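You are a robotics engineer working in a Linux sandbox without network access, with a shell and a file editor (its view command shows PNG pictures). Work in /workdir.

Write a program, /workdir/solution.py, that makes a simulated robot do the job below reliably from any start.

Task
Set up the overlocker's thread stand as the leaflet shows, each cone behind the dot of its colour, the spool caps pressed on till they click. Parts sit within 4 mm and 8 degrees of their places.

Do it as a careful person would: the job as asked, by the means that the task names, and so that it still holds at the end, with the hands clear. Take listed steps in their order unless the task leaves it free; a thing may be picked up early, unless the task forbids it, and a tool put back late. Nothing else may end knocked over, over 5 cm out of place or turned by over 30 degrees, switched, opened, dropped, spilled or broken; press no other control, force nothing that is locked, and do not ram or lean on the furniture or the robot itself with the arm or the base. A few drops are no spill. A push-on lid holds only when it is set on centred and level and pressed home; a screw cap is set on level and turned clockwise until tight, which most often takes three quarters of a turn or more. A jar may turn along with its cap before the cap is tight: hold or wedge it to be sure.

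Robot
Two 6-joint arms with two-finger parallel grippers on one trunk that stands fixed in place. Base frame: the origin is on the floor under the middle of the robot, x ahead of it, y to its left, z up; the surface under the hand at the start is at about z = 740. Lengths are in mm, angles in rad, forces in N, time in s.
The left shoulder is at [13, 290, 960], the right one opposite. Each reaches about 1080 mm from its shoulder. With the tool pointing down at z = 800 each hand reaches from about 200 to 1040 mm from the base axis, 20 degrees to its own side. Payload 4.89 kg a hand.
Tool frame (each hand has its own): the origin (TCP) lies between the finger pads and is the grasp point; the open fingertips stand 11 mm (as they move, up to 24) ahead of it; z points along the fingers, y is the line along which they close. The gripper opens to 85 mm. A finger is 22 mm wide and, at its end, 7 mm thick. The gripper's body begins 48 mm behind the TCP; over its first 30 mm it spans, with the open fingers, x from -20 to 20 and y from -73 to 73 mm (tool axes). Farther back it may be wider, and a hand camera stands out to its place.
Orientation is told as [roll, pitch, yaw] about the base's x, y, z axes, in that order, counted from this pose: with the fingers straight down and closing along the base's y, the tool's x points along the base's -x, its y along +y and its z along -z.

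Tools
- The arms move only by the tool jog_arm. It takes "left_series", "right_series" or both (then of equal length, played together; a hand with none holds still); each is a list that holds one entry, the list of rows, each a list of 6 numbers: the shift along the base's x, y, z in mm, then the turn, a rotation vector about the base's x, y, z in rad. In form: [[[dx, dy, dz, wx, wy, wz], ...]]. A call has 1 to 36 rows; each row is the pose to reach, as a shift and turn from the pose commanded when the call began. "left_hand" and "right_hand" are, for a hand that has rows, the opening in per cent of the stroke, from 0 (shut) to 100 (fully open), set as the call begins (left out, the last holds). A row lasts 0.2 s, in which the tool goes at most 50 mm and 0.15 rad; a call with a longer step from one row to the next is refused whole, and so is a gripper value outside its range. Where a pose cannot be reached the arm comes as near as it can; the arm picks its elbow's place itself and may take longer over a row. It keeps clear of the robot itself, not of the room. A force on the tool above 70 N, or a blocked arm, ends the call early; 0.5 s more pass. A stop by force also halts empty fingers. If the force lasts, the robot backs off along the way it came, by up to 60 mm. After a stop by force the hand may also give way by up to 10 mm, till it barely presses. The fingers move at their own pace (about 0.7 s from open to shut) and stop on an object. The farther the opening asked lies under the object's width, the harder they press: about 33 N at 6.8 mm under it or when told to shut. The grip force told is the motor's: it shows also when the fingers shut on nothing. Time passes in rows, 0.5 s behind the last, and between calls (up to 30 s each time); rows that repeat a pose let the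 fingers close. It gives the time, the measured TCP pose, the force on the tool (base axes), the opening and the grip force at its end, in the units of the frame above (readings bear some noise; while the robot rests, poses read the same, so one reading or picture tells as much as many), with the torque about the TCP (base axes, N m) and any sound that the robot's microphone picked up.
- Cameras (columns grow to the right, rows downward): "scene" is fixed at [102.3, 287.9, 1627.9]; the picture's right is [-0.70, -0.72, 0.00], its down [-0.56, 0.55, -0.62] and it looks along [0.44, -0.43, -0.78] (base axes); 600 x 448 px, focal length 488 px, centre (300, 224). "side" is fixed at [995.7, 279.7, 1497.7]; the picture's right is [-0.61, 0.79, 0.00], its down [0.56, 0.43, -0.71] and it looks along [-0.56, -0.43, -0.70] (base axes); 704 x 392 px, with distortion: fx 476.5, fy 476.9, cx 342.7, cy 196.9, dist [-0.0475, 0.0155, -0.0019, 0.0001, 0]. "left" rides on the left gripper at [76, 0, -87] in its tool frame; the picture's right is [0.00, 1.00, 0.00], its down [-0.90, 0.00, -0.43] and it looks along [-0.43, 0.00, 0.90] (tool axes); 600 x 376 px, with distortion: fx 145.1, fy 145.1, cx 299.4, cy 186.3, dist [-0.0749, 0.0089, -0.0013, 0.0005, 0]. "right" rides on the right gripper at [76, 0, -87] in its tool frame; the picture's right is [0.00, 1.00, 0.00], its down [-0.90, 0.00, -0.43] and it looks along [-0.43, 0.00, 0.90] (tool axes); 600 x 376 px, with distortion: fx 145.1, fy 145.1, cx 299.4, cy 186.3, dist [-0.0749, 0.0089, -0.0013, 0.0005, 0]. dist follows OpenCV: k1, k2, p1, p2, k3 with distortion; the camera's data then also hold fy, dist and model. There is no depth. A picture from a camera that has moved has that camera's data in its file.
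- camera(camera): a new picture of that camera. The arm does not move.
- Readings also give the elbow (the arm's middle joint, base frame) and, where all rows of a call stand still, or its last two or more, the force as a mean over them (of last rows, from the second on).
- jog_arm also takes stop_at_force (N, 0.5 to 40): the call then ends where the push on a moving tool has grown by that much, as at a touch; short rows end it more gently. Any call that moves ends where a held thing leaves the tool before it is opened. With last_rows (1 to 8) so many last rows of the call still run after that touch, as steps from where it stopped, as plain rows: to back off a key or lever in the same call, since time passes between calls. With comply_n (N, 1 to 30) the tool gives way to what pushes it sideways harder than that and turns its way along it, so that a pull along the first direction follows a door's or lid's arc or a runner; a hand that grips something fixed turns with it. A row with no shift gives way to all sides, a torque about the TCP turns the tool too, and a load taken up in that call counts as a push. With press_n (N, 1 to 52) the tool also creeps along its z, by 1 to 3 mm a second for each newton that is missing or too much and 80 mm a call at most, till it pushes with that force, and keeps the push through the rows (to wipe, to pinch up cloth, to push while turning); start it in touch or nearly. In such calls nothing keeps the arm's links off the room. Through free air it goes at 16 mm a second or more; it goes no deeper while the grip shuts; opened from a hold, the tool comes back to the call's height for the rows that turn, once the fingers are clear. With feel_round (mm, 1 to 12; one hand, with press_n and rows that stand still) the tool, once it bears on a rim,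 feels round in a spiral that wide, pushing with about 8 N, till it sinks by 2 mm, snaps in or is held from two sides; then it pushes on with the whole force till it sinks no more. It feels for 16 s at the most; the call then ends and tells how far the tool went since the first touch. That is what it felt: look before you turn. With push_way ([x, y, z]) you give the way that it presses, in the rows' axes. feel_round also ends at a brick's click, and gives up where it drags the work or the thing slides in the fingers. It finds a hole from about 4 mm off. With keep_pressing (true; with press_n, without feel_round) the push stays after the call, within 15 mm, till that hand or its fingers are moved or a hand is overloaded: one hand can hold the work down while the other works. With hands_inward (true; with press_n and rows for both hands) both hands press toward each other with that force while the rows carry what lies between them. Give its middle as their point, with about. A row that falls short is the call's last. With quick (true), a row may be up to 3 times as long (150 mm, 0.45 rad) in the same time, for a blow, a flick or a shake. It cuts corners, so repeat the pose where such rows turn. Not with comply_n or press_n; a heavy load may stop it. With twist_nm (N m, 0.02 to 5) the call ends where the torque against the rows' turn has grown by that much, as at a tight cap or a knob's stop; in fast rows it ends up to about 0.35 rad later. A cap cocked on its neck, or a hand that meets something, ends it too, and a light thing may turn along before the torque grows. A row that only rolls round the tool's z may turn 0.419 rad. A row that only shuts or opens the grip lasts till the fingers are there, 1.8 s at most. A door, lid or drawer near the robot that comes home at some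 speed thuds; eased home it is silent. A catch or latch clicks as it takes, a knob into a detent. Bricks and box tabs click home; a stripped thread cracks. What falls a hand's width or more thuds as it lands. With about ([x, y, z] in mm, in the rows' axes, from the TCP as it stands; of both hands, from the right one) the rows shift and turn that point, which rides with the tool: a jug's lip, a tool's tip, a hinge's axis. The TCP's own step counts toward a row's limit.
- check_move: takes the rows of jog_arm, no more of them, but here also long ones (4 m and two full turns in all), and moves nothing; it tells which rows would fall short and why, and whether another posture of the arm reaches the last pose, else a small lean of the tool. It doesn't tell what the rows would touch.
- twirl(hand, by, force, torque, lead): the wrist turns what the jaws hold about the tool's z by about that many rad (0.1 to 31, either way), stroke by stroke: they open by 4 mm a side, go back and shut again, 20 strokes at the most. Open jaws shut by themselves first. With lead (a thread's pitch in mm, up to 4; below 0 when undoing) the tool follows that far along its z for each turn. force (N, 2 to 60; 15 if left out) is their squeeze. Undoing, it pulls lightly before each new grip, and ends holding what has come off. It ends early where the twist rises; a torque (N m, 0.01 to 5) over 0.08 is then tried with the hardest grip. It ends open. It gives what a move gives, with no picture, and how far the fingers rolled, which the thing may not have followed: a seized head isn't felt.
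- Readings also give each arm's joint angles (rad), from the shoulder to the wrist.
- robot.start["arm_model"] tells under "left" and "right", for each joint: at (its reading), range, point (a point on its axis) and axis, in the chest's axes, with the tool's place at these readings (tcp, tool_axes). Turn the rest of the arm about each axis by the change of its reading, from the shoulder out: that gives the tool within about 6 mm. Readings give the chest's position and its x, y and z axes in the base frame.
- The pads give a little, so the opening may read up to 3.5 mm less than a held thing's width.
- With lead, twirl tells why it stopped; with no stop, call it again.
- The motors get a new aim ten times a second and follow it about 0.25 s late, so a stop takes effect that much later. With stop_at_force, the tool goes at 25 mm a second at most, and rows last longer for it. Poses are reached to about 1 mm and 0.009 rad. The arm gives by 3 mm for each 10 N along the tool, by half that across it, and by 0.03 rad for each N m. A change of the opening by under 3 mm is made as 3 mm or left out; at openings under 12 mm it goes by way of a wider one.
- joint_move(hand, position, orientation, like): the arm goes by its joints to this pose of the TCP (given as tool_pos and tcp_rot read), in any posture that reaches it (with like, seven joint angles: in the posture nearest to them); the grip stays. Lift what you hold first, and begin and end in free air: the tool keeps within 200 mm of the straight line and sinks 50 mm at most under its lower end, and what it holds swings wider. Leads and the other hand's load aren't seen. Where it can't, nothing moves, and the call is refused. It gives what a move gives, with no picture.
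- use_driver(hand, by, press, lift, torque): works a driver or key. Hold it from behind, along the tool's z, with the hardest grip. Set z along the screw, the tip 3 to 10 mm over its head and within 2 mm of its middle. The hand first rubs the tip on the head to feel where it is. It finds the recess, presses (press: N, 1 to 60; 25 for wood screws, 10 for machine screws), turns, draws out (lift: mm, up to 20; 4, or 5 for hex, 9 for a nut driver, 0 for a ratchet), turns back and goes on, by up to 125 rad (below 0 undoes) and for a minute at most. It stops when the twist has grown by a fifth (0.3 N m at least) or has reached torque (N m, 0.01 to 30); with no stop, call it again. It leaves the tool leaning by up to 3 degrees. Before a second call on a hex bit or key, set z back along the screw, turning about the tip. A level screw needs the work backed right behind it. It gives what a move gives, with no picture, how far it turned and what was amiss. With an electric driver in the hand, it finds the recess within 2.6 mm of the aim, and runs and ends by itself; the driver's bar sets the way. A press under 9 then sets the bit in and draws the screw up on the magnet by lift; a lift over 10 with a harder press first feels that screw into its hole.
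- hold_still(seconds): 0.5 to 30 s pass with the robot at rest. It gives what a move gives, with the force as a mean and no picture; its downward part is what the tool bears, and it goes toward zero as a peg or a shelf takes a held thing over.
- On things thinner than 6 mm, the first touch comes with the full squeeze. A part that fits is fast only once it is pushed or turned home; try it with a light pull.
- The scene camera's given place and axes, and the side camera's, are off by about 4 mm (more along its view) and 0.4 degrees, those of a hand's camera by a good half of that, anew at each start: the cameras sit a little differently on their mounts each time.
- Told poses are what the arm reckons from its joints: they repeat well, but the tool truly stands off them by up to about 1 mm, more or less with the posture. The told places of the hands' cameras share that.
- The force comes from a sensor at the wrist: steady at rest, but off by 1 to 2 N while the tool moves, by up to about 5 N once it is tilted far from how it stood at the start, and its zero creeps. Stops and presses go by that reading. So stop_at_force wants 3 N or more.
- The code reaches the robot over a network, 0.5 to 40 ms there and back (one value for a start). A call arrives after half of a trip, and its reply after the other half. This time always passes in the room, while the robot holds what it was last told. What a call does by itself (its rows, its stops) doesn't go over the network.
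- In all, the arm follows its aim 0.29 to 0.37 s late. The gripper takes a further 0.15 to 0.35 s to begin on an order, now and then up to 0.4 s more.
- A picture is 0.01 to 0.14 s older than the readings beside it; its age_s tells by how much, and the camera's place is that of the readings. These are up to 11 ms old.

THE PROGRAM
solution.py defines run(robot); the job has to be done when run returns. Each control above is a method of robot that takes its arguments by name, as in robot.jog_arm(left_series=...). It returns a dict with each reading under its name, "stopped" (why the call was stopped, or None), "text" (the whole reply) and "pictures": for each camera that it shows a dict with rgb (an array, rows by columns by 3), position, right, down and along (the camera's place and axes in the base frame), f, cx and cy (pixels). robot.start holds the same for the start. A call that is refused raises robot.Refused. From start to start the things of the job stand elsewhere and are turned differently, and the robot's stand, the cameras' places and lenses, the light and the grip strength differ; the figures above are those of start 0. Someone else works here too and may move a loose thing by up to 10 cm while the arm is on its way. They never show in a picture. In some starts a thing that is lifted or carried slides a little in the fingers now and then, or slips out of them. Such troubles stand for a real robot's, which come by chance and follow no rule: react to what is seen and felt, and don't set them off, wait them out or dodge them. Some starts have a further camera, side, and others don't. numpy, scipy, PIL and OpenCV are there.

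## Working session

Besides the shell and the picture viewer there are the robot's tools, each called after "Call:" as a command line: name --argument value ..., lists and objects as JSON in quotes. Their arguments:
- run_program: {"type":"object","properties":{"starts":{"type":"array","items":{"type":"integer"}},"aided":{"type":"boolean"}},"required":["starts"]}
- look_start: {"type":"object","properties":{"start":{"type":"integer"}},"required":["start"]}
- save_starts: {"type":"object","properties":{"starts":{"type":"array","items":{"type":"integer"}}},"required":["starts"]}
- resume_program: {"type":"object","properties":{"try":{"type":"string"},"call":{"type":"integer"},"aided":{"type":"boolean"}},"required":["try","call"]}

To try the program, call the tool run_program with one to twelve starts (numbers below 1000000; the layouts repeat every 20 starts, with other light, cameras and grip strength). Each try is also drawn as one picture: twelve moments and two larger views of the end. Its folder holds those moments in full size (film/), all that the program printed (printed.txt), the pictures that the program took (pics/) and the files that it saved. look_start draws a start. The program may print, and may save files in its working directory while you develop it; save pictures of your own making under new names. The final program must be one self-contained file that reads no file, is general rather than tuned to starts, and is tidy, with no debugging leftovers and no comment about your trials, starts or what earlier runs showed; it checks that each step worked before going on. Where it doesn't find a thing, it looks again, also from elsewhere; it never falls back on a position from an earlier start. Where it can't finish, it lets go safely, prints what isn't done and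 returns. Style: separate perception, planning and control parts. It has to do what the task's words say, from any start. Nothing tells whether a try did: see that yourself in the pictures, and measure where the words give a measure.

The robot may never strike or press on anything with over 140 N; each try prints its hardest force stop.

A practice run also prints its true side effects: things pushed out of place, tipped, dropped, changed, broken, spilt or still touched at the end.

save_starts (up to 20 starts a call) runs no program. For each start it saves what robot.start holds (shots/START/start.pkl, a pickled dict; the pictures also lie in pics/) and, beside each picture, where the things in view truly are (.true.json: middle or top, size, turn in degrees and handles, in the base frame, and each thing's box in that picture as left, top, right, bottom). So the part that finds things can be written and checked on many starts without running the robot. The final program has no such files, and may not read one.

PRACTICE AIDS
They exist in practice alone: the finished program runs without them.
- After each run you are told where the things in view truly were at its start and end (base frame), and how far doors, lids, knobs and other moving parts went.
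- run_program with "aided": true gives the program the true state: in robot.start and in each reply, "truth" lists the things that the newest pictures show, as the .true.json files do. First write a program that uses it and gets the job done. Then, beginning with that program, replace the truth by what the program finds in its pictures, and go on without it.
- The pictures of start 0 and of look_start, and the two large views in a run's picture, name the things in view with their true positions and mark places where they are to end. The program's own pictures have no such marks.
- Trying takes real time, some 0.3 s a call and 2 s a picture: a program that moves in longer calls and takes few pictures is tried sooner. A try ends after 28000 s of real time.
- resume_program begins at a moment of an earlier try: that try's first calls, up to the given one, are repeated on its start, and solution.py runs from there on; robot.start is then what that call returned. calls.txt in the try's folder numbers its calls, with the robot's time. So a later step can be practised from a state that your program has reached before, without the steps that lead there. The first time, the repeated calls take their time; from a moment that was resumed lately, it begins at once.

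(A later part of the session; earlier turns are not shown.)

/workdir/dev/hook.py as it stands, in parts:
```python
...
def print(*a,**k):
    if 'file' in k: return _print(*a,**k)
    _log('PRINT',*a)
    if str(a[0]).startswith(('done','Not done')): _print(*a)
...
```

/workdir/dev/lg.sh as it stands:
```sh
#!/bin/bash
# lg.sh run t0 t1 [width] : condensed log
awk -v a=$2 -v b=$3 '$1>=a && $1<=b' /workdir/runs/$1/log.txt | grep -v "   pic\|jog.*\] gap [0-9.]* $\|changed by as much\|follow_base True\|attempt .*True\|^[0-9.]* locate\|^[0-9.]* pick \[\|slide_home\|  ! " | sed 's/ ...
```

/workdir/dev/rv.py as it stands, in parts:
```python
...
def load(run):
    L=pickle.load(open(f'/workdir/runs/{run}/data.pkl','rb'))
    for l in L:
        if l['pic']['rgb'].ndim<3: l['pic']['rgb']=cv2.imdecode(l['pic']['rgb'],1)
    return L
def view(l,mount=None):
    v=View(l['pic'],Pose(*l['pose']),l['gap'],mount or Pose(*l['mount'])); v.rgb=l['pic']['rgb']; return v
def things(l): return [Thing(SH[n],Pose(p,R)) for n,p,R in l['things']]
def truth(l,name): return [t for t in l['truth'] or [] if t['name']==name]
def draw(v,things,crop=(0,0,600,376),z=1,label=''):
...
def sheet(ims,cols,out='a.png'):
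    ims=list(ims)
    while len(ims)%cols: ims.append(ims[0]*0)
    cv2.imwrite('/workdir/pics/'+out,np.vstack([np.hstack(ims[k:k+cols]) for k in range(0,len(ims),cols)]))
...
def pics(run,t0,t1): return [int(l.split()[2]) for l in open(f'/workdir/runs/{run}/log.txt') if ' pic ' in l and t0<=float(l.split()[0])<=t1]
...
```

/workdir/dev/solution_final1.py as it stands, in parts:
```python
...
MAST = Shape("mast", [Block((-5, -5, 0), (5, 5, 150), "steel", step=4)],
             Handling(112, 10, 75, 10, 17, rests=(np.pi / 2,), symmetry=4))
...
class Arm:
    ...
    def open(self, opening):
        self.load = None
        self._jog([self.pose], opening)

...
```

Call:
run_program --starts '[911,912,913,914,915,916,917,918,919,902]' --aided true

```text
start 911: the program ran to its end; ended at 1020 s after 565 calls; force stops 0; side effects: none; picture: runs/059_start911/film.png
truly, at the start (base frame, mm): thread stand base middle [545.0, -40.0, 761.0], turned -90.0 degrees; spindle middle [595.0, 325.0, 797.0], turned -90.0 degrees; cone holder middle [413.0, -278.0, 762.0], turned 174.0 degrees; overlocker cone middle [395.0, 170.0, 782.0], turned -90.0 degrees; spindle middle [595.0, 280.0, 797.0], turned -90.0 degrees; cone holder middle [402.0, -345.0, 762.0], turned -176.0 degrees; overlocker cone middle [485.0, 250.0, 782.0], turned -90.0 degrees; spindle middle [595.0, 235.0, 797.0], turned -90.0 degrees; cone holder middle [673.0, -272.0, 758.0], turned 89.0 degrees; overlocker cone middle [495.0, 160.0, 782.0], turned -90.0 degrees; spindle middle [595.0, 190.0, 797.0], turned -90.0 degrees; cone holder middle [464.0, -391.0, 762.0], turned 80.0 degrees; overlocker cone middle [395.0, 260.0, 782.0], turned -90.0 degrees; square mast middle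 [595.0, 145.0, 824.0], turned -90.0 degrees; thread guide middle [401.0, -40.0, 759.0], turned -90.0 degrees; spool cap middle [536.0, -252.0, 760.0], turned -101.0 degrees
truly, at the end (base frame, mm): thread stand base middle [545.0, -40.0, 761.0], turned -90.0 degrees; spindle middle [537.0, -136.0, 803.0], turned -89.0 degrees; cone holder middle [537.0, -72.0, 786.0], turned 144.0 degrees; overlocker cone middle [537.0, 56.0, 810.0], turned -90.0 degrees; spindle middle [537.0, -72.0, 803.0], turned -92.0 degrees; cone holder middle [537.0, -8.0, 786.0], turned 155.0 degrees; overlocker cone middle [537.0, -7.0, 810.0], turned -90.0 degrees; spindle middle [537.0, -8.0, 803.0], turned -135.0 degrees; cone holder middle [537.0, -136.0, 786.0], turned 62.0 degrees; overlocker cone middle [538.0, -72.0, 810.0], turned -89.0 degrees; spindle middle [537.0, 56.0, 803.0], turned -89.0 degrees; cone holder middle [537.0, 56.0, 786.0], turned 50.0 degrees; overlocker cone middle [537.0, -136.0, 810.0], turned -90.0 degrees; square mast middle [581.0, -40.0, 830.0], turned -90.0 degrees; thread guide middle [562.0, -40.0, 899.0], turned -90.0 degrees; spool cap middle [537.0, -136.0, 848.0], turned -121.0 degrees
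done 18/18 clock 1020 cpu 213 calls 555 pics 149 taps {}

start 912: the program ran to its end; ended at 934 s after 566 calls; force stops 0; side effects: none; picture: runs/059_start912/film.png
truly, at the start (base frame, mm): thread stand base middle [495.0, -90.0, 761.0], turned -90.0 degrees; spindle middle [545.0, 275.0, 797.0], turned -90.0 degrees; cone holder middle [408.0, -440.0, 762.0], turned 138.0 degrees; overlocker cone middle [345.0, 120.0, 782.0], turned -90.0 degrees; spindle middle [545.0, 230.0, 797.0], turned -90.0 degrees; cone holder middle [335.0, -457.0, 762.0], turned -15.0 degrees; overlocker cone middle [435.0, 200.0, 782.0], turned -90.0 degrees; spindle middle [545.0, 185.0, 797.0], turned -90.0 degrees; cone holder middle [425.0, -290.0, 762.0], turned -90.0 degrees; overlocker cone middle [445.0, 110.0, 782.0], turned -90.0 degrees; spindle middle [545.0, 140.0, 797.0], turned -90.0 degrees; cone holder middle [584.0, -465.0, 762.0], turned 65.0 degrees; overlocker cone middle [345.0, 210.0, 782.0], turned -90.0 degrees; square mast middle [545.0, 95.0, 824.0], turned -90.0 degrees; thread guide middle [353.0, -60.0, 759.0], turned -118.0 degrees; spool cap middle [500.0, -290.0, 760.0], turned -90.0 degrees
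truly, at the end (base frame, mm): thread stand base middle [495.0, -90.0, 761.0], turned -90.0 degrees; spindle middle [487.0, -186.0, 803.0], turned -90.0 degrees; cone holder middle [487.0, -122.0, 786.0], turned 168.0 degrees; overlocker cone middle [487.0, 6.0, 810.0], turned -90.0 degrees; spindle middle [487.0, -122.0, 803.0], turned -90.0 degrees; cone holder middle [487.0, 6.0, 786.0], turned -8.0 degrees; overlocker cone middle [487.0, -57.0, 810.0], turned -89.0 degrees; spindle middle [487.0, -58.0, 803.0], turned -90.0 degrees; cone holder middle [487.0, -186.0, 786.0], turned -105.0 degrees; overlocker cone middle [488.0, -121.0, 810.0], turned -90.0 degrees; spindle middle [487.0, 6.0, 803.0], turned -90.0 degrees; cone holder middle [487.0, -58.0, 786.0], turned 107.0 degrees; overlocker cone middle [487.0, -186.0, 810.0], turned -90.0 degrees; square mast middle [531.0, -90.0, 830.0], turned -90.0 degrees; thread guide middle [511.0, -90.0, 899.0], turned -90.0 degrees; spool cap middle [487.0, -186.0, 848.0], turned -90.0 degrees
done 18/18 clock 934 cpu 123 calls 558 pics 145 taps {}

start 913: the program ran to its end; ended at 1128 s after 635 calls; force stops 0; side effects: none; picture: runs/059_start913/film.png
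truly, at the start (base frame, mm): thread stand base middle [495.0, -90.0, 761.0], turned -90.0 degrees; spindle middle [545.0, 275.0, 797.0], turned -90.0 degrees; cone holder middle [486.0, -434.0, 762.0], turned 69.0 degrees; overlocker cone middle [345.0, 120.0, 782.0], turned -90.0 degrees; spindle middle [545.0, 230.0, 797.0], turned -90.0 degrees; cone holder middle [388.0, -364.0, 762.0], turned -108.0 degrees; overlocker cone middle [435.0, 200.0, 782.0], turned -90.0 degrees; spindle middle [545.0, 185.0, 797.0], turned -90.0 degrees; cone holder middle [294.0, -314.0, 762.0], turned 91.0 degrees; overlocker cone middle [427.0, 92.0, 782.0], turned -34.0 degrees; spindle middle [545.0, 140.0, 797.0], turned -90.0 degrees; cone holder middle [374.0, -462.0, 762.0], turned 139.0 degrees; overlocker cone middle [345.0, 210.0, 782.0], turned -90.0 degrees; square mast middle [545.0, 95.0, 824.0], turned -90.0 degrees; thread guide middle [351.0, -90.0, 759.0], turned -90.0 degrees; spool cap middle [500.0, -290.0, 760.0], turned -90.0 degrees
truly, at the end (base frame, mm): thread stand base middle [495.0, -90.0, 761.0], turned -90.0 degrees; spindle middle [487.0, -186.0, 803.0], turned -90.0 degrees; cone holder middle [487.0, -57.0, 786.0], turned 83.0 degrees; overlocker cone middle [487.0, 7.0, 810.0], turned -90.0 degrees; spindle middle [487.0, -122.0, 803.0], turned -90.0 degrees; cone holder middle [487.0, -186.0, 786.0], turned -79.0 degrees; overlocker cone middle [487.0, -57.0, 810.0], turned -90.0 degrees; spindle middle [487.0, -58.0, 803.0], turned -89.0 degrees; cone holder middle [487.0, -122.0, 786.0], turned -126.0 degrees; overlocker cone middle [487.0, -122.0, 810.0], turned -33.0 degrees; spindle middle [487.0, 7.0, 803.0], turned -78.0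 degrees; cone holder middle [487.0, 6.0, 786.0], turned 134.0 degrees; overlocker cone middle [487.0, -186.0, 810.0], turned -14.0 degrees; square mast middle [531.0, -89.0, 830.0], turned -90.0 degrees; thread guide middle [511.0, -90.0, 899.0], turned -90.0 degrees; spool cap middle [487.0, -186.0, 848.0], turned -105.0 degrees
done 18/18 clock 1128 cpu 180 calls 629 pics 162 taps {}

start 914: the program ran to its end; ended at 1689 s after 915 calls; force stops 0; side effects: stand cone green on the floor; picture: runs/059_start914/film.png
truly, at the start (base frame, mm): thread stand base middle [570.0, -59.0, 761.0], turned -88.0 degrees; spindle middle [648.0, 320.0, 797.0], turned -90.0 degrees; cone holder middle [540.0, -403.0, 762.0], turned -122.0 degrees; overlocker cone middle [447.0, 166.0, 782.0], turned -90.0 degrees; spindle middle [647.0, 275.0, 797.0], turned -90.0 degrees; cone holder middle [406.0, -391.0, 762.0], turned 41.0 degrees; overlocker cone middle [573.0, 250.0, 782.0], turned -59.0 degrees; spindle middle [647.0, 230.0, 797.0], turned -90.0 degrees; cone holder middle [377.0, -286.0, 760.0], turned -176.0 degrees; overlocker cone middle [547.0, 156.0, 782.0], turned -90.0 degrees; spindle middle [647.0, 185.0, 797.0], turned -90.0 degrees; cone holder middle [702.0, -381.0, 762.0], turned -5.0 degrees; overlocker cone middle [438.0, 251.0, 782.0], turned -47.0 degrees; square mast middle [647.0, 140.0, 824.0], turned -90.0 degrees; thread guide middle [451.0, -44.0, 759.0], turned -90.0 degrees; spool cap middle [600.0, -245.0, 760.0], turned -90.0 degrees
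truly, at the end (base frame, mm): thread stand base middle [570.0, -59.0, 761.0], turned -88.0 degrees; spindle middle [565.0, -156.0, 803.0], turned -89.0 degrees; cone holder middle [561.0, -27.0, 786.0], turned -121.0 degrees; overlocker cone middle [560.0, 37.0, 810.0], turned -90.0 degrees; spindle middle [563.0, -92.0, 803.0], turned -99.0 degrees; cone holder middle [565.0, -156.0, 786.0], turned 13.0 degrees; overlocker cone middle [315.0, 152.0, 20.0], turned -79.0 degrees; spindle middle [561.0, -28.0, 803.0], turned -91.0 degrees; cone holder middle [563.0, -91.0, 786.0], turned -132.0 degrees; overlocker cone middle [564.0, -92.0, 810.0], turned -90.0 degrees; spindle middle [559.0, 36.0, 803.0], turned -91.0 degrees; cone holder middle [559.0, 37.0, 786.0], turned 55.0 degrees; overlocker cone middle [565.0, -156.0, 810.0], turned -38.0 degrees; square mast middle [606.0, -58.0, 830.0], turned -86.0 degrees; thread guide middle [586.0, -59.0, 899.0], turned -88.0 degrees; spool cap middle [600.0, -245.0, 760.0], turned -90.0 degrees
Not done: green cone at +32 mm along the base
Not done: spool cap at +32 mm along the base
done 16/18 clock 1688 cpu 431 calls 901 pics 244 taps {}

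start 915: the program ran to its end; ended at 920 s after 527 calls; force stops 0; side effects: none; picture: runs/059_start915/film.png
truly, at the start (base frame, mm): thread stand base middle [545.0, 60.0, 761.0], turned -90.0 degrees; spindle middle [595.0, 425.0, 797.0], turned -90.0 degrees; cone holder middle [327.0, -235.0, 760.0], turned -132.0 degrees; overlocker cone middle [395.0, 270.0, 782.0], turned -90.0 degrees; spindle middle [595.0, 380.0, 797.0], turned -90.0 degrees; cone holder middle [456.0, -316.0, 762.0], turned 118.0 degrees; overlocker cone middle [520.0, 333.0, 782.0], turned 18.0 degrees; spindle middle [595.0, 335.0, 797.0], turned -90.0 degrees; cone holder middle [613.0, -316.0, 762.0], turned 65.0 degrees; overlocker cone middle [495.0, 260.0, 782.0], turned -90.0 degrees; spindle middle [595.0, 290.0, 797.0], turned -90.0 degrees; cone holder middle [434.0, -165.0, 762.0], turned -117.0 degrees; overlocker cone middle [416.0, 350.0, 782.0], turned 75.0 degrees; square mast middle [595.0, 245.0, 824.0], turned -90.0 degrees; thread guide middle [401.0, 60.0, 759.0], turned -90.0 degrees; spool cap middle [550.0, -140.0, 760.0], turned -90.0 degrees
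truly, at the end (base frame, mm): thread stand base middle [545.0, 60.0, 761.0], turned -90.0 degrees; spindle middle [537.0, -36.0, 803.0], turned -91.0 degrees; cone holder middle [537.0, 28.0, 786.0], turned -29.0 degrees; overlocker cone middle [537.0, 157.0, 810.0], turned -90.0 degrees; spindle middle [537.0, 28.0, 803.0], turned -89.0 degrees; cone holder middle [537.0, 156.0, 786.0], turned 114.0 degrees; overlocker cone middle [537.0, 93.0, 810.0], turned 17.0 degrees; spindle middle [537.0, 92.0, 803.0], turned -90.0 degrees; cone holder middle [537.0, 92.0, 786.0], turned 98.0 degrees; overlocker cone middle [538.0, 28.0, 810.0], turned -91.0 degrees; spindle middle [537.0, 156.0, 803.0], turned -88.0 degrees; cone holder middle [537.0, -36.0, 786.0], turned -101.0 degrees; overlocker cone middle [537.0, -36.0, 810.0], turned 75.0 degrees; square mast middle [581.0, 60.0, 830.0], turned -90.0 degrees; thread guide middle [562.0, 60.0, 899.0], turned -90.0 degrees; spool cap middle [537.0, -36.0, 848.0], turned -75.0 degrees
done 18/18 clock 920 cpu 147 calls 521 pics 133 taps {}

start 916: the program ran to its end; ended at 1453 s after 819 calls; force stops 0; side effects: none; picture: runs/059_start916/film.png
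truly, at the start (base frame, mm): thread stand base middle [545.0, 10.0, 761.0], turned -90.0 degrees; spindle middle [595.0, 375.0, 797.0], turned -90.0 degrees; cone holder middle [326.0, -225.0, 759.0], turned 107.0 degrees; overlocker cone middle [395.0, 220.0, 782.0], turned -90.0 degrees; spindle middle [595.0, 330.0, 797.0], turned -90.0 degrees; cone holder middle [447.0, -368.0, 762.0], turned 109.0 degrees; overlocker cone middle [485.0, 300.0, 782.0], turned -90.0 degrees; spindle middle [595.0, 285.0, 797.0], turned -90.0 degrees; cone holder middle [329.0, -308.0, 761.0], turned 30.0 degrees; overlocker cone middle [495.0, 210.0, 782.0], turned -90.0 degrees; spindle middle [595.0, 240.0, 797.0], turned -90.0 degrees; cone holder middle [406.0, -231.0, 762.0], turned -113.0 degrees; overlocker cone middle [386.0, 295.0, 782.0], turned 17.0 degrees; square mast middle [595.0, 195.0, 824.0], turned -90.0 degrees; thread guide middle [433.0, -1.0, 759.0], turned -84.0 degrees; spool cap middle [550.0, -190.0, 760.0], turned -90.0 degrees
truly, at the end (base frame, mm): thread stand base middle [545.0, 10.0, 761.0], turned -90.0 degrees; spindle middle [537.0, -86.0, 803.0], turned -89.0 degrees; cone holder middle [537.0, -23.0, 786.0], turned 167.0 degrees; overlocker cone middle [537.0, 106.0, 810.0], turned -86.0 degrees; spindle middle [537.0, -22.0, 803.0], turned -94.0 degrees; cone holder middle [537.0, 106.0, 786.0], turned 110.0 degrees; overlocker cone middle [537.0, 42.0, 810.0], turned -91.0 degrees; spindle middle [537.0, 42.0, 803.0], turned -91.0 degrees; cone holder middle [537.0, 42.0, 786.0], turned 143.0 degrees; overlocker cone middle [537.0, -23.0, 810.0], turned -162.0 degrees; spindle middle [537.0, 106.0, 803.0], turned -91.0 degrees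; cone holder middle [537.0, -86.0, 786.0], turned -113.0 degrees; overlocker cone middle [537.0, -86.0, 810.0], turned 16.0 degrees; square mast middle [581.0, 10.0, 830.0], turned -90.0 degrees; thread guide middle [562.0, 10.0, 899.0], turned -90.0 degrees; spool cap middle [537.0, -86.0, 848.0], turned -62.0 degrees
done 18/18 clock 1453 cpu 269 calls 804 pics 210 taps {}

start 917: the program ran to its end; ended at 1793 s after 943 calls; force stops 0; side effects: none; picture: runs/059_start917/film.png
truly, at the start (base frame, mm): thread stand base middle [695.0, -40.0, 761.0], turned -90.0 degrees; spindle middle [745.0, 325.0, 797.0], turned -90.0 degrees; cone holder middle [610.0, -321.0, 762.0], turned -146.0 degrees; overlocker cone middle [545.0, 170.0, 782.0], turned -90.0 degrees; spindle middle [745.0, 280.0, 797.0], turned -90.0 degrees; cone holder middle [489.0, -379.0, 762.0], turned -105.0 degrees; overlocker cone middle [635.0, 250.0, 782.0], turned -90.0 degrees; spindle middle [745.0, 235.0, 797.0], turned -90.0 degrees; cone holder middle [475.0, -297.0, 759.0], turned -66.0 degrees; overlocker cone middle [645.0, 160.0, 782.0], turned -90.0 degrees; spindle middle [745.0, 190.0, 797.0], turned -90.0 degrees; cone holder middle [694.0, -410.0, 762.0], turned 40.0 degrees; overlocker cone middle [526.0, 273.0, 782.0], turned 1.0 degrees; square mast middle [745.0, 145.0, 824.0], turned -90.0 degrees; thread guide middle [582.0, -9.0, 759.0], turned -80.0 degrees; spool cap middle [700.0, -240.0, 760.0], turned -90.0 degrees
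truly, at the end (base frame, mm): thread stand base middle [695.0, -40.0, 761.0], turned -90.0 degrees; spindle middle [687.0, -137.0, 803.0], turned -89.0 degrees; cone holder middle [686.0, -73.0, 786.0], turned -116.0 degrees; overlocker cone middle [687.0, 56.0, 810.0], turned -90.0 degrees; spindle middle [687.0, -72.0, 803.0], turned -90.0 degrees; cone holder middle [687.0, 56.0, 786.0], turned -76.0 degrees; overlocker cone middle [687.0, -8.0, 810.0], turned -96.0 degrees; spindle middle [687.0, -8.0, 803.0], turned -89.0 degrees; cone holder middle [687.0, -137.0, 786.0], turned 46.0 degrees; overlocker cone middle [686.0, -73.0, 810.0], turned -92.0 degrees; spindle middle [687.0, 56.0, 803.0], turned -89.0 degrees; cone holder middle [687.0, -8.0, 786.0], turned 70.0 degrees; overlocker cone middle [687.0, -138.0, 810.0], turned 0.0 degrees; square mast middle [707.0, -88.0, 824.0], turned 87.0 degrees; thread guide middle [582.0, -9.0, 759.0], turned -80.0 degrees; spool cap middle [686.0, -139.0, 848.0], turned -120.0 degrees
Not done: mast at +0 mm along the base
Not done: thread guide at +0 mm along the base
done 16/18 clock 1792 cpu 441 calls 931 pics 256 taps {}

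start 918: the program ran to its end; ended at 1130 s after 679 calls; force stops 0; side effects: none; picture: runs/059_start918/film.png
truly, at the start (base frame, mm): thread stand base middle [545.0, -90.0, 761.0], turned -90.0 degrees; spindle middle [595.0, 275.0, 797.0], turned -90.0 degrees; cone holder middle [466.0, -296.0, 762.0], turned 138.0 degrees; overlocker cone middle [409.0, 137.0, 782.0], turned -125.0 degrees; spindle middle [595.0, 230.0, 797.0], turned -90.0 degrees; cone holder middle [471.0, -437.0, 762.0], turned -44.0 degrees; overlocker cone middle [485.0, 200.0, 782.0], turned -90.0 degrees; spindle middle [595.0, 185.0, 797.0], turned -90.0 degrees; cone holder middle [567.0, -442.0, 762.0], turned -74.0 degrees; overlocker cone middle [495.0, 110.0, 782.0], turned -90.0 degrees; spindle middle [595.0, 140.0, 797.0], turned -90.0 degrees; cone holder middle [357.0, -375.0, 762.0], turned 10.0 degrees; overlocker cone middle [406.0, 214.0, 782.0], turned -90.0 degrees; square mast middle [595.0, 95.0, 824.0], turned -90.0 degrees; thread guide middle [443.0, -116.0, 759.0], turned 87.0 degrees; spool cap middle [550.0, -290.0, 760.0], turned -90.0 degrees
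truly, at the end (base frame, mm): thread stand base middle [545.0, -90.0, 761.0], turned -90.0 degrees; spindle middle [537.0, -186.0, 803.0], turned -90.0 degrees; cone holder middle [537.0, -186.0, 786.0], turned -148.0 degrees; overlocker cone middle [538.0, 6.0, 810.0], turned -125.0 degrees; spindle middle [537.0, -122.0, 803.0], turned -79.0 degrees; cone holder middle [537.0, 6.0, 786.0], turned -44.0 degrees; overlocker cone middle [538.0, -58.0, 810.0], turned -90.0 degrees; spindle middle [537.0, -58.0, 803.0], turned -164.0 degrees; cone holder middle [537.0, -58.0, 786.0], turned -44.0 degrees; overlocker cone middle [538.0, -122.0, 810.0], turned -90.0 degrees; spindle middle [537.0, 6.0, 803.0], turned -92.0 degrees; cone holder middle [537.0, -122.0, 786.0], turned 41.0 degrees; overlocker cone middle [538.0, -186.0, 810.0], turned -90.0 degrees; square mast middle [581.0, -90.0, 830.0], turned -90.0 degrees; thread guide middle [561.0, -90.0, 899.0], turned -90.0 degrees; spool cap middle [537.0, -186.0, 848.0], turned -90.0 degrees
done 18/18 clock 1130 cpu 187 calls 665 pics 178 taps {}

start 919: the program ran to its end; ended at 1318 s after 753 calls; force stops 0; side effects: none; picture: runs/059_start919/film.png
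truly, at the start (base frame, mm): thread stand base middle [795.0, -40.0, 761.0], turned -90.0 degrees; spindle middle [845.0, 325.0, 797.0], turned -90.0 degrees; cone holder middle [804.0, -386.0, 762.0], turned -74.0 degrees; overlocker cone middle [645.0, 170.0, 782.0], turned -90.0 degrees; spindle middle [845.0, 280.0, 797.0], turned -90.0 degrees; cone holder middle [591.0, -383.0, 762.0], turned -167.0 degrees; overlocker cone middle [719.0, 245.0, 782.0], turned -22.0 degrees; spindle middle [845.0, 235.0, 797.0], turned -90.0 degrees; cone holder middle [574.0, -312.0, 759.0], turned -44.0 degrees; overlocker cone middle [745.0, 160.0, 782.0], turned -90.0 degrees; spindle middle [845.0, 190.0, 797.0], turned -90.0 degrees; cone holder middle [692.0, -341.0, 762.0], turned -164.0 degrees; overlocker cone middle [642.0, 274.0, 782.0], turned 173.0 degrees; square mast middle [845.0, 145.0, 824.0], turned -90.0 degrees; thread guide middle [651.0, -40.0, 759.0], turned -90.0 degrees; spool cap middle [800.0, -240.0, 760.0], turned -90.0 degrees
truly, at the end (base frame, mm): thread stand base middle [795.0, -40.0, 761.0], turned -90.0 degrees; spindle middle [787.0, -136.0, 803.0], turned -126.0 degrees; cone holder middle [787.0, 57.0, 786.0], turned -104.0 degrees; overlocker cone middle [787.0, 57.0, 810.0], turned -90.0 degrees; spindle middle [787.0, -72.0, 803.0], turned -90.0 degrees; cone holder middle [787.0, -136.0, 786.0], turned 174.0 degrees; overlocker cone middle [787.0, -8.0, 810.0], turned -17.0 degrees; cone holder middle [787.0, -71.0, 786.0], turned 33.0 degrees; overlocker cone middle [788.0, -71.0, 810.0], turned -90.0 degrees; spindle middle [787.0, 56.0, 803.0], turned -90.0 degrees; cone holder middle [788.0, -8.0, 786.0], turned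 173.0 degrees; overlocker cone middle [787.0, -135.0, 810.0], turned -36.0 degrees; square mast middle [831.0, -40.0, 830.0], turned -91.0 degrees; thread guide middle [811.0, -40.0, 899.0], turned -90.0 degrees; spool cap middle [787.0, -136.0, 848.0], turned -89.0 degrees; spool cap middle [787.0, -8.0, 848.0], turned -105.0 degrees
done 18/18 clock 1318 cpu 210 calls 743 pics 191 taps {'spindle': 1}

start 902: the program ran to its end; ended at 1170 s after 630 calls; force stops 0; side effects: none; picture: runs/059_start902/film.png
truly, at the start (base frame, mm): thread stand base middle [434.0, -166.0, 761.0], turned -76.0 degrees; spindle middle [495.0, 225.0, 797.0], turned -90.0 degrees; cone holder middle [378.0, -396.0, 762.0], turned -72.0 degrees; overlocker cone middle [295.0, 70.0, 782.0], turned -90.0 degrees; spindle middle [495.0, 180.0, 797.0], turned -90.0 degrees; cone holder middle [260.0, -448.0, 762.0], turned -46.0 degrees; overlocker cone middle [376.0, 159.0, 782.0], turned -172.0 degrees; spindle middle [495.0, 135.0, 797.0], turned -90.0 degrees; cone holder middle [340.0, -497.0, 762.0], turned 18.0 degrees; overlocker cone middle [395.0, 60.0, 782.0], turned -90.0 degrees; spindle middle [495.0, 90.0, 797.0], turned -90.0 degrees; cone holder middle [502.0, -518.0, 762.0], turned -97.0 degrees; overlocker cone middle [295.0, 160.0, 782.0], turned -90.0 degrees; square mast middle [495.0, 45.0, 824.0], turned -90.0 degrees; thread guide middle [301.0, -140.0, 759.0], turned -90.0 degrees; spool cap middle [440.0, -353.0, 760.0], turned 87.0 degrees
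truly, at the end (base frame, mm): thread stand base middle [434.0, -166.0, 761.0], turned -76.0 degrees; spindle middle [449.0, -261.0, 803.0], turned -91.0 degrees; cone holder middle [449.0, -261.0, 786.0], turned -73.0 degrees; overlocker cone middle [403.0, -74.0, 810.0], turned -89.0 degrees; spindle middle [434.0, -199.0, 803.0], turned -132.0 degrees; cone holder middle [435.0, -199.0, 786.0], turned 31.0 degrees; overlocker cone middle [419.0, -137.0, 810.0], turned -177.0 degrees; spindle middle [419.0, -137.0, 803.0], turned -89.0 degrees; cone holder middle [419.0, -137.0, 786.0], turned 18.0 degrees; overlocker cone middle [435.0, -199.0, 810.0], turned -91.0 degrees; spindle middle [404.0, -75.0, 803.0], turned -90.0 degrees; cone holder middle [404.0, -74.0, 786.0], turned -83.0 degrees; overlocker cone middle [449.0, -261.0, 810.0], turned -91.0 degrees; square mast middle [469.0, -157.0, 830.0], turned -77.0 degrees; thread guide middle [450.0, -161.0, 899.0], turned -76.0 degrees; spool cap middle [449.0, -261.0, 848.0], turned 87.0 degrees
done 18/18 clock 1170 cpu 218 calls 624 pics 162 taps {}
```

```bash
cd /workdir; cat dev/src_final1/[a-f]_*.py > dev/solution_final1.py; cmp dev/solution_final1.py runs/058_start810/solution.py && echo backup ok; grep -c FAULT runs/059*/log.txt | cut -d: -f2 | tr '\n' ' '; grep -l leant runs/059*/log.txt; grep -l CRASH runs/059*/log.txt; for r in 914 917; do echo == $r; grep PRINT runs/059_start$r/log.txt | sed 's/ mm along the base//' | cut -c1-130; done
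```

```text
backup ok
3 5 4 3 7 3 7 6 7 5 runs/059_start917/log.txt
== 914
157.2 PRINT FAULT spindle row 2 of 31 [647.1, 276.5, 885.9]
160.3 PRINT spindle at -32: the spindle slipped out of the fingers
288.9 PRINT FAULT cone holder row 25 of 36 [516.9, -79.4, 876.8]
296.7 PRINT cone holder at +96: the cone holder slipped out of the fingers
540.9 PRINT FAULT cone holder row 8 of 26 [390.0, -305.4, 805.3]
545.3 PRINT cone holder at -32: the cone holder slipped out of the fingers
712.7 PRINT FAULT green cone row 17 of 25 [489.2, 46.6, 917.9]
718.9 PRINT green cone at +32: the green cone slipped out of the fingers
844.9 PRINT green cone at +32: no green cone was found
912.4 PRINT green cone at +32: no green cone was found
978.3 PRINT green cone at +32: no green cone was found
1004.0 PRINT FAULT blue cone row 6 of 36 [446.4, 223.1, 888.8]
1008.2 PRINT blue cone at -96: the blue cone slipped out of the fingers
1227.8 PRINT green cone at +32: no green cone was found
1292.0 PRINT green cone at +32: no green cone was found
1356.4 PRINT green cone at +32: no green cone was found
1383.5 PRINT FAULT mast row 18 of 20 [603.1, -58.6, 948.4]
1389.9 PRINT mast at +0: the mast slipped out of the fingers
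1438.0 PRINT FAULT thread guide row 13 of 23 [544.2, -50.0, 923.0]
1443.3 PRINT thread guide at +0: the thread guide slipped out of the fingers
1688.5 PRINT Not done: green cone at +32
1688.5 PRINT Not done: spool cap at +32
1688.5 PRINT done 16/18 clock 1688 cpu 431 calls 901 pics 244 taps {}
== 917
389.1 PRINT FAULT cone holder row 1 of 21 [536.0, -250.3, 798.9]
392.6 PRINT cone holder at -96: the cone holder slipped out of the fingers
433.8 PRINT cone holder at -96: the cone holder is no longer there
518.4 PRINT FAULT red cone row 22 of 24 [686.8, -71.9, 926.0]
525.7 PRINT red cone at -32: the red cone slipped out of the fingers
579.7 PRINT FAULT yellow cone row 7 of 21 [596.9, 128.0, 847.7]
584.0 PRINT yellow cone at +96: the yellow cone slipped out of the fingers
662.1 PRINT FAULT green cone row 6 of 25 [587.4, 192.0, 824.8]
666.3 PRINT green cone at +32: the green cone slipped out of the fingers
852.7 PRINT FAULT spool cap row 19 of 21 [686.3, -72.8, 904.7]
859.5 PRINT spool cap at -32: the spool cap slipped out of the fingers
996.0 PRINT FAULT mast row 14 of 17 [731.0, -40.7, 926.7]
1002.5 PRINT mast at +0: the mast slipped out of the fingers
1052.7 PRINT mast at +0: the jaws shut to 0 mm on the mast
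1060.4 PRINT mast at +0: the mast is no longer there
1124.3 PRINT mast at +0: the fingers met something over the mast
1130.9 PRINT mast at +0: the mast is no longer there
1363.0 PRINT mast at +0: no mast was found
1472.0 PRINT mast at +0: no mast was found
1559.6 PRINT mast at +0: no mast was found
1645.0 PRINT mast at +0: no mast was found
1707.2 PRINT mast at +0: no mast was found
1775.7 PRINT mast at +0: no mast was found
1792.5 PRINT Not done: mast at +0
1792.5 PRINT Not done: thread guide at +0
1792.5 PRINT done 16/18 clock 1792 cpu 441 calls 931 pics 256 taps {}
```

```bash
cd /workdir; bash dev/lg.sh 059_start917 990 1365 215 | head -60; grep leant runs/059_start917/log.txt | cut -c1-300
```

```text
992.9 measure [mast@[744.7 144.7 823.9] ax[0 0 100] s0.69 (err [-0.3 -0.3 -0.1] tilt 0)] -> True
996.0 PRINT FAULT mast row 14 of 17 [731.0, -40.7, 926.7]
1002.5 PRINT mast at +0: the mast slipped out of the fingers
1015.1 find_pushed -> P[744.2 235.6 749.3] z[0 0 100] y[0 100 0]
1015.1 find_strays -> [mast@[708. -81.1 848.6] ax[0 0 100] s0.30 (err [1. 6.9 24.6] tilt 48), mast@[851.1 -59.9 745.9] ax[14 99 0] s0.29 (err [144.1 28.1 -78.1] tilt 48), mast@[861.7 -87.4 746.1] ax[-26 -97 0] s0.26
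1037.9 examine -> mast@[706.7 -83.2 848.1] ax[0 -3 -100] s0.27 (err [-0.3 4.8 24.1] tilt 48)
1042.8 measure [mast@[706.7 -83.2 848.1] ax[0 3 100] s0.27 (err [-0.3 4.8 24.1] tilt 48)] -> True
1042.8 to_seat -> Plan lean 0.00 above True w 10 give 3.5 spot None
1048.0 measure [mast@[706.7 -83.2 848.1] ax[0 3 100] s0.27 (err [-0.3 4.8 24.1] tilt 48)] -> True
1051.2 measure [mast@[706.7 -83.2 848.1] ax[0 3 100] s0.27 (err [-0.3 4.8 24.1] tilt 48)] -> True
1052.7 PRINT mast at +0: the jaws shut to 0 mm on the mast
1060.4 measure [mast@[706.7 -83.2 848.1] ax[0 3 100] s0.27 (err [-0.3 4.8 24.1] tilt 48)] -> False
1060.4 PRINT mast at +0: the mast is no longer there
1072.3 find_pushed -> P[743.9 235.4 749.7] z[0 0 100] y[0 100 0]
1072.3 find_strays -> [mast@[860.5 -92.3 746.1] ax[-26 -97 0] s0.36 (err [153.5 -4.3 -77.9] tilt 48), mast@[847.7 -64.5 745.9] ax[13 99 0] s0.30 (err [140.7 23.5 -78.1] tilt 48), mast@[862.9 -25.7 746. ] ax[44 90 0]
1098.2 examine -> mast@[856.4 -92.8 746. ] ax[-29 -96 0] s0.28 (err [149.4 -4.8 -78. ] tilt 48)
1101.9 measure [mast@[855.5 -89.4 745.8] ax[26 97 0] s0.37 (err [148.5 -1.4 -78.2] tilt 48)] -> True
1101.9 to_seat -> None
1117.1 measure [mast@[854.2 -86.2 746.3] ax[27 96 0] s0.34 (err [147.2 1.8 -77.7] tilt 48)] -> True
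1117.1 to_seat -> None
1117.1 check right hand would fall short: row 4, 5, 6, 7, 8, 9 (row 4: joint 6 at its end (1 is at the shoulder); short by 7.0 mm and 1.902 rad; another posture of the arm reaches the last pose)
1117.1 check right hand would fall short: row 4, 5, 6, 7, 8, 9 (row 4: joint 6 at its end (1 is at the shoulder); short by 7.0 mm and 1.902 rad; another posture of the arm reaches the last pose)
1117.1 check right hand would fall short: row 4, 5, 6, 7, 8, 9 (row 4: joint 6 at its end (1 is at the shoulder); short by 7.0 mm and 1.902 rad; another posture of the arm reaches the last pose)
1117.1 check right hand would fall short: row 5, 6, 7, 8, 9 (row 5: joint 6 at its end (1 is at the shoulder); short by 16.0 mm and 1.606 rad; another posture of the arm reaches the last pose)
1117.1 check right hand would fall short: row 5, 6, 7, 8, 9, 10 (row 5: joint 6 at its end (1 is at the shoulder); short by 13.0 mm and 1.501 rad; another posture of the arm reaches the last pose)
1117.1 check right hand would fall short: row 5, 6, 7, 8, 9 (row 5: joint 6 at its end (1 is at the shoulder); short by 16.0 mm and 1.606 rad; another posture of the arm reaches the last pose)
1117.1 check right hand would fall short: row 5, 6, 7, 8, 9 (row 5: joint 6 at its end (1 is at the shoulder); short by 19.0 mm and 1.658 rad; another posture of the arm reaches the last pose)
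1117.1 landing -> [P[-20.2 0. 75. ] z[100 0 0] y[0 100 0], P[755.2 -385.1 754.9] z[0 100 0] y[-100 0 0]]
1117.1 to_mat -> Plan lean 1.57 above False w 10 give 3.5 spot P[755.2 -385.1 754.9] z[0 100 0] y[-100 0 0]
1122.3 measure [mast@[854.2 -85.8 746. ] ax[28 96 0] s0.30 (err [147.2 2.2 -78. ] tilt 48)] -> True
1124.3 PRINT mast at +0: the fingers met something over the mast
1130.9 measure [mast@[854.2 -85.8 746. ] ax[28 96 0] s0.30 (err [147.2 2.2 -78. ] tilt 48)] -> False
1130.9 PRINT mast at +0: the mast is no longer there
1145.7 find_pushed -> P[744.8 234.5 749.3] z[0 0 100] y[0 100 0]
1145.7 find_strays -> [mast@[705.1 -101.1 778.5] ax[50 87 0] s0.38 (err [-1.9 -13.1 -45.5] tilt 48), mast@[685.1 -127.4 848.5] ax[0 0 100] s0.25 (err [-21.9 -39.4 24.5] tilt 48)]
1167.7 examine -> mast@[706.6 -102.6 778.5] ax[48 88 0] s0.26 (err [-0.4 -14.6 -45.5] tilt 48)
1181.2 find_pushed -> P[744.2 233.6 749.2] z[0 0 100] y[0 100 0]
1181.2 find_strays -> [mast@[842.6 -734.9 745.7] ax[100 0 0] s0.17 (err [135.6 -646.9 -78.3] tilt 48)]
1208.9 find_pushed -> P[744.6 234.8 749.7] z[0 0 100] y[0 100 0]
1208.9 find_strays -> [mast@[451.9 176.7 745.9] ax[-4 100 0] s0.24 (err [-255.1 264.7 -78.1] tilt 48), mast@[843.2 591.9 793.1] ax[26 76 -59] s0.15 (err [136.2 679.9 -30.9] tilt 48)]
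1238.5 examine -> mast@[684.1 -127.4 848. ] ax[0 0 100] s0.00 (err [-22.9 -39.4 24. ] tilt 48)
1260.2 examine -> mast@[449.5 179.1 745.9] ax[0 100 0] s0.07 (err [-257.5 267.1 -78.1] tilt 48)
1269.9 jog r 26 [737.3, -629.1, 938.3] [0.002, -0.361, 0.005] F [0.3, 0.8, 0.5] gap 60.4 ['the right forearm leant on something, up to 35 N', 'stops so far: 1', 'stopped in row 16 (right hand): the arm was blocked (
1271.3 jog r 19 [739.3, -626.9, 937.7] [0.003, -0.361, 0.028] F [1.2, 0.0, -0.5] gap 60.4 ['the right forearm leant on something, up to 47 N', 'hardest press of base, trunk or arm so far: 40 N', 'stops so far: 2', '
1272.8 jog r 22 [741.6, -626.0, 936.7] [-0.016, -0.347, 0.085] F [0.7, 0.3, -0.2] gap 60.4 ['the right forearm leant on something, up to 31 N', 'hardest press of base, trunk or arm so far: 40 N', 'stops so far: 3', 
1277.0 jog r 17 [550.0, -471.4, 1049.3] [0.002, -0.002, 0.0] F [1.0, 0.4, 0.0] gap 60.4 ['the right forearm leant on something, up to 13 N', 'hardest press of base, trunk or arm so far: 40 N', 'stops so far: 3']
1283.1 jog l 24 [791.8, 29.6, 951.4] [0.002, 0.002, 0.0] F [0.3, -0.1, 0.5] gap 85.2 ['hardest press of base, trunk or arm so far: 40 N', 'stops so far: 3']
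1286.2 jog l 11 [759.5, -110.5, 954.0] [-0.002, -0.302, 0.002] F [0.3, -0.7, 1.1] gap 85.2 ['hardest press of base, trunk or arm so far: 40 N', 'stops so far: 3']
1289.2 jog l 10 [691.7, -40.1, 951.7] [0.003, -0.003, 0.002] F [-0.1, -0.8, 0.2] gap 85.2 ['hardest press of base, trunk or arm so far: 40 N', 'stops so far: 3']
1289.2 find_pushed -> P[743.9 235.1 749.8] z[0 0 100] y[0 100 0]
1289.2 find_strays -> [mast@[854.8 -83.2 745.9] ax[0 -100 0] s0.23 (err [147.8 4.8 -78.1] tilt 48)]
1305.1 jog l 20 [648.2, 299.6, 963.0] [0.0, 0.004, 0.0] F [-0.3, -0.6, 0.2] gap 85.2 ['hardest press of base, trunk or arm so far: 40 N', 'stops so far: 3']
1308.4 jog l 12 [787.8, 240.1, 964.2] [-0.001, 0.004, 0.0] F [-0.8, -0.6, 0.0] gap 85.2 ['hardest press of base, trunk or arm so far: 40 N', 'stops so far: 3']
1312.2 jog l 14 [658.3, 79.8, 963.5] [-0.002, -0.004, -0.004] F [-0.6, -0.2, 1.2] gap 85.2 ['hardest press of base, trunk or arm so far: 40 N', 'stops so far: 3']
1312.2 find_pushed -> P[744.5 234.9 749.8] z[0 0 100] y[0 100 0]
1312.2 find_strays -> []
1327.5 jog l 20 [550.2, 389.6, 1051.3] [-0.002, -0.004, -0.004] F [-0.7, -0.7, 0.8] gap 85.2 ['hardest press of base, trunk or arm so far: 40 N', 'stops so far: 3']
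1331.1 jog r 12 [648.2, -380.1, 963.9] [0.0, 0.002, -0.002] F [0.7, 0.1, 0.4] gap 85.2 ['hardest press of base, trunk or arm so far: 40 N', 'stops so far: 3']
1334.4 jog r 12 [788.0, -320.1, 964.0] [0.0, 0.002, -0.002] F [0.8, 0.2, 0.4] gap 85.2 ['hardest press of base, trunk or arm so far: 40 N', 'stops so far: 3']
1338.1 jog r 14 [658.4, -160.3, 964.0] [0.0, 0.002, -0.002] F [1.2, 0.1, 0.4] gap 85.2 ['hardest press of base, trunk or arm so far: 40 N', 'stops so far: 3']
1269.9    jog r 26 [737.3, -629.1, 938.3] [0.002, -0.361, 0.005] F [0.3, 0.8, 0.5] gap 60.4 ['the right forearm leant on something, up to 35 N', 'stops so far: 1', 'stopped in row 16 (right hand): the arm was blocked (forearm on something outside); the commanded pose is now the measured one']
1271.3    jog r 19 [739.3, -626.9, 937.7] [0.003, -0.361, 0.028] F [1.2, 0.0, -0.5] gap 60.4 ['the right forearm leant on something, up to 47 N', 'hardest press of base, trunk or arm so far: 40 N', 'stops so far: 2', 'stopped in row 4 (right hand): the arm was blocked (forearm on something outside);
1272.8    jog r 22 [741.6, -626.0, 936.7] [-0.016, -0.347, 0.085] F [0.7, 0.3, -0.2] gap 60.4 ['the right forearm leant on something, up to 31 N', 'hardest press of base, trunk or arm so far: 40 N', 'stops so far: 3', 'stopped in row 5 (right hand): the arm was blocked (forearm on something outside)
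1277.0    jog r 17 [550.0, -471.4, 1049.3] [0.002, -0.002, 0.0] F [1.0, 0.4, 0.0] gap 60.4 ['the right forearm leant on something, up to 13 N', 'hardest press of base, trunk or arm so far: 40 N', 'stops so far: 3']
```

```bash
cd /workdir; python - <<'E'
exec(open('dev/rv.py').read())
run='059_start917'; L=load(run)
idx=pics(run,1003,1260); print(idx)
for i in idx[::3]: print(i,round(L[i]['clock']),[(t['centre'],t['tilt'],t['yaw']) for t in truth(L[i],'square mast')])
sel=idx[3:6]+idx[6:9]+idx[12:15]+idx[21:24]
sheet([draw(view(L[i]),[t for t in things(L[i]) if t.shape is MAST],(190,70,410,250),2,i) for i in sel],3)
E
```

```text
[149, 150, 151, 152, 153, 154, 155, 156, 157, 158, 159, 160, 161, 162, 163, 164, 165, 166, 167, 168, 169, 170, 171, 172, 173, 174, 175, 176, 177, 178, 179, 180, 181, 182, 183, 184, 185]
149 1009 [([707.0, -88.0, 824.0], 48, 87.0)]
152 1029 [([707.0, -88.0, 824.0], 48, 87.0)]
155 1043 [([707.0, -88.0, 824.0], 48, 87.0)]
158 1060 [([707.0, -88.0, 824.0], 48, 87.0)]
161 1072 [([707.0, -88.0, 824.0], 48, 87.0)]
164 1098 [([707.0, -88.0, 824.0], 48, 87.0)]
167 1122 [([707.0, -88.0, 824.0], 48, 87.0)]
170 1143 [([707.0, -88.0, 824.0], 48, 87.0)]
173 1164 [([707.0, -88.0, 824.0], 48, 87.0)]
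176 1178 [([707.0, -88.0, 824.0], 48, 87.0)]
179 1205 [([707.0, -88.0, 824.0], 48, 87.0)]
182 1236 [([707.0, -88.0, 824.0], 48, 87.0)]
185 1256 [([707.0, -88.0, 824.0], 48, 87.0)]
```

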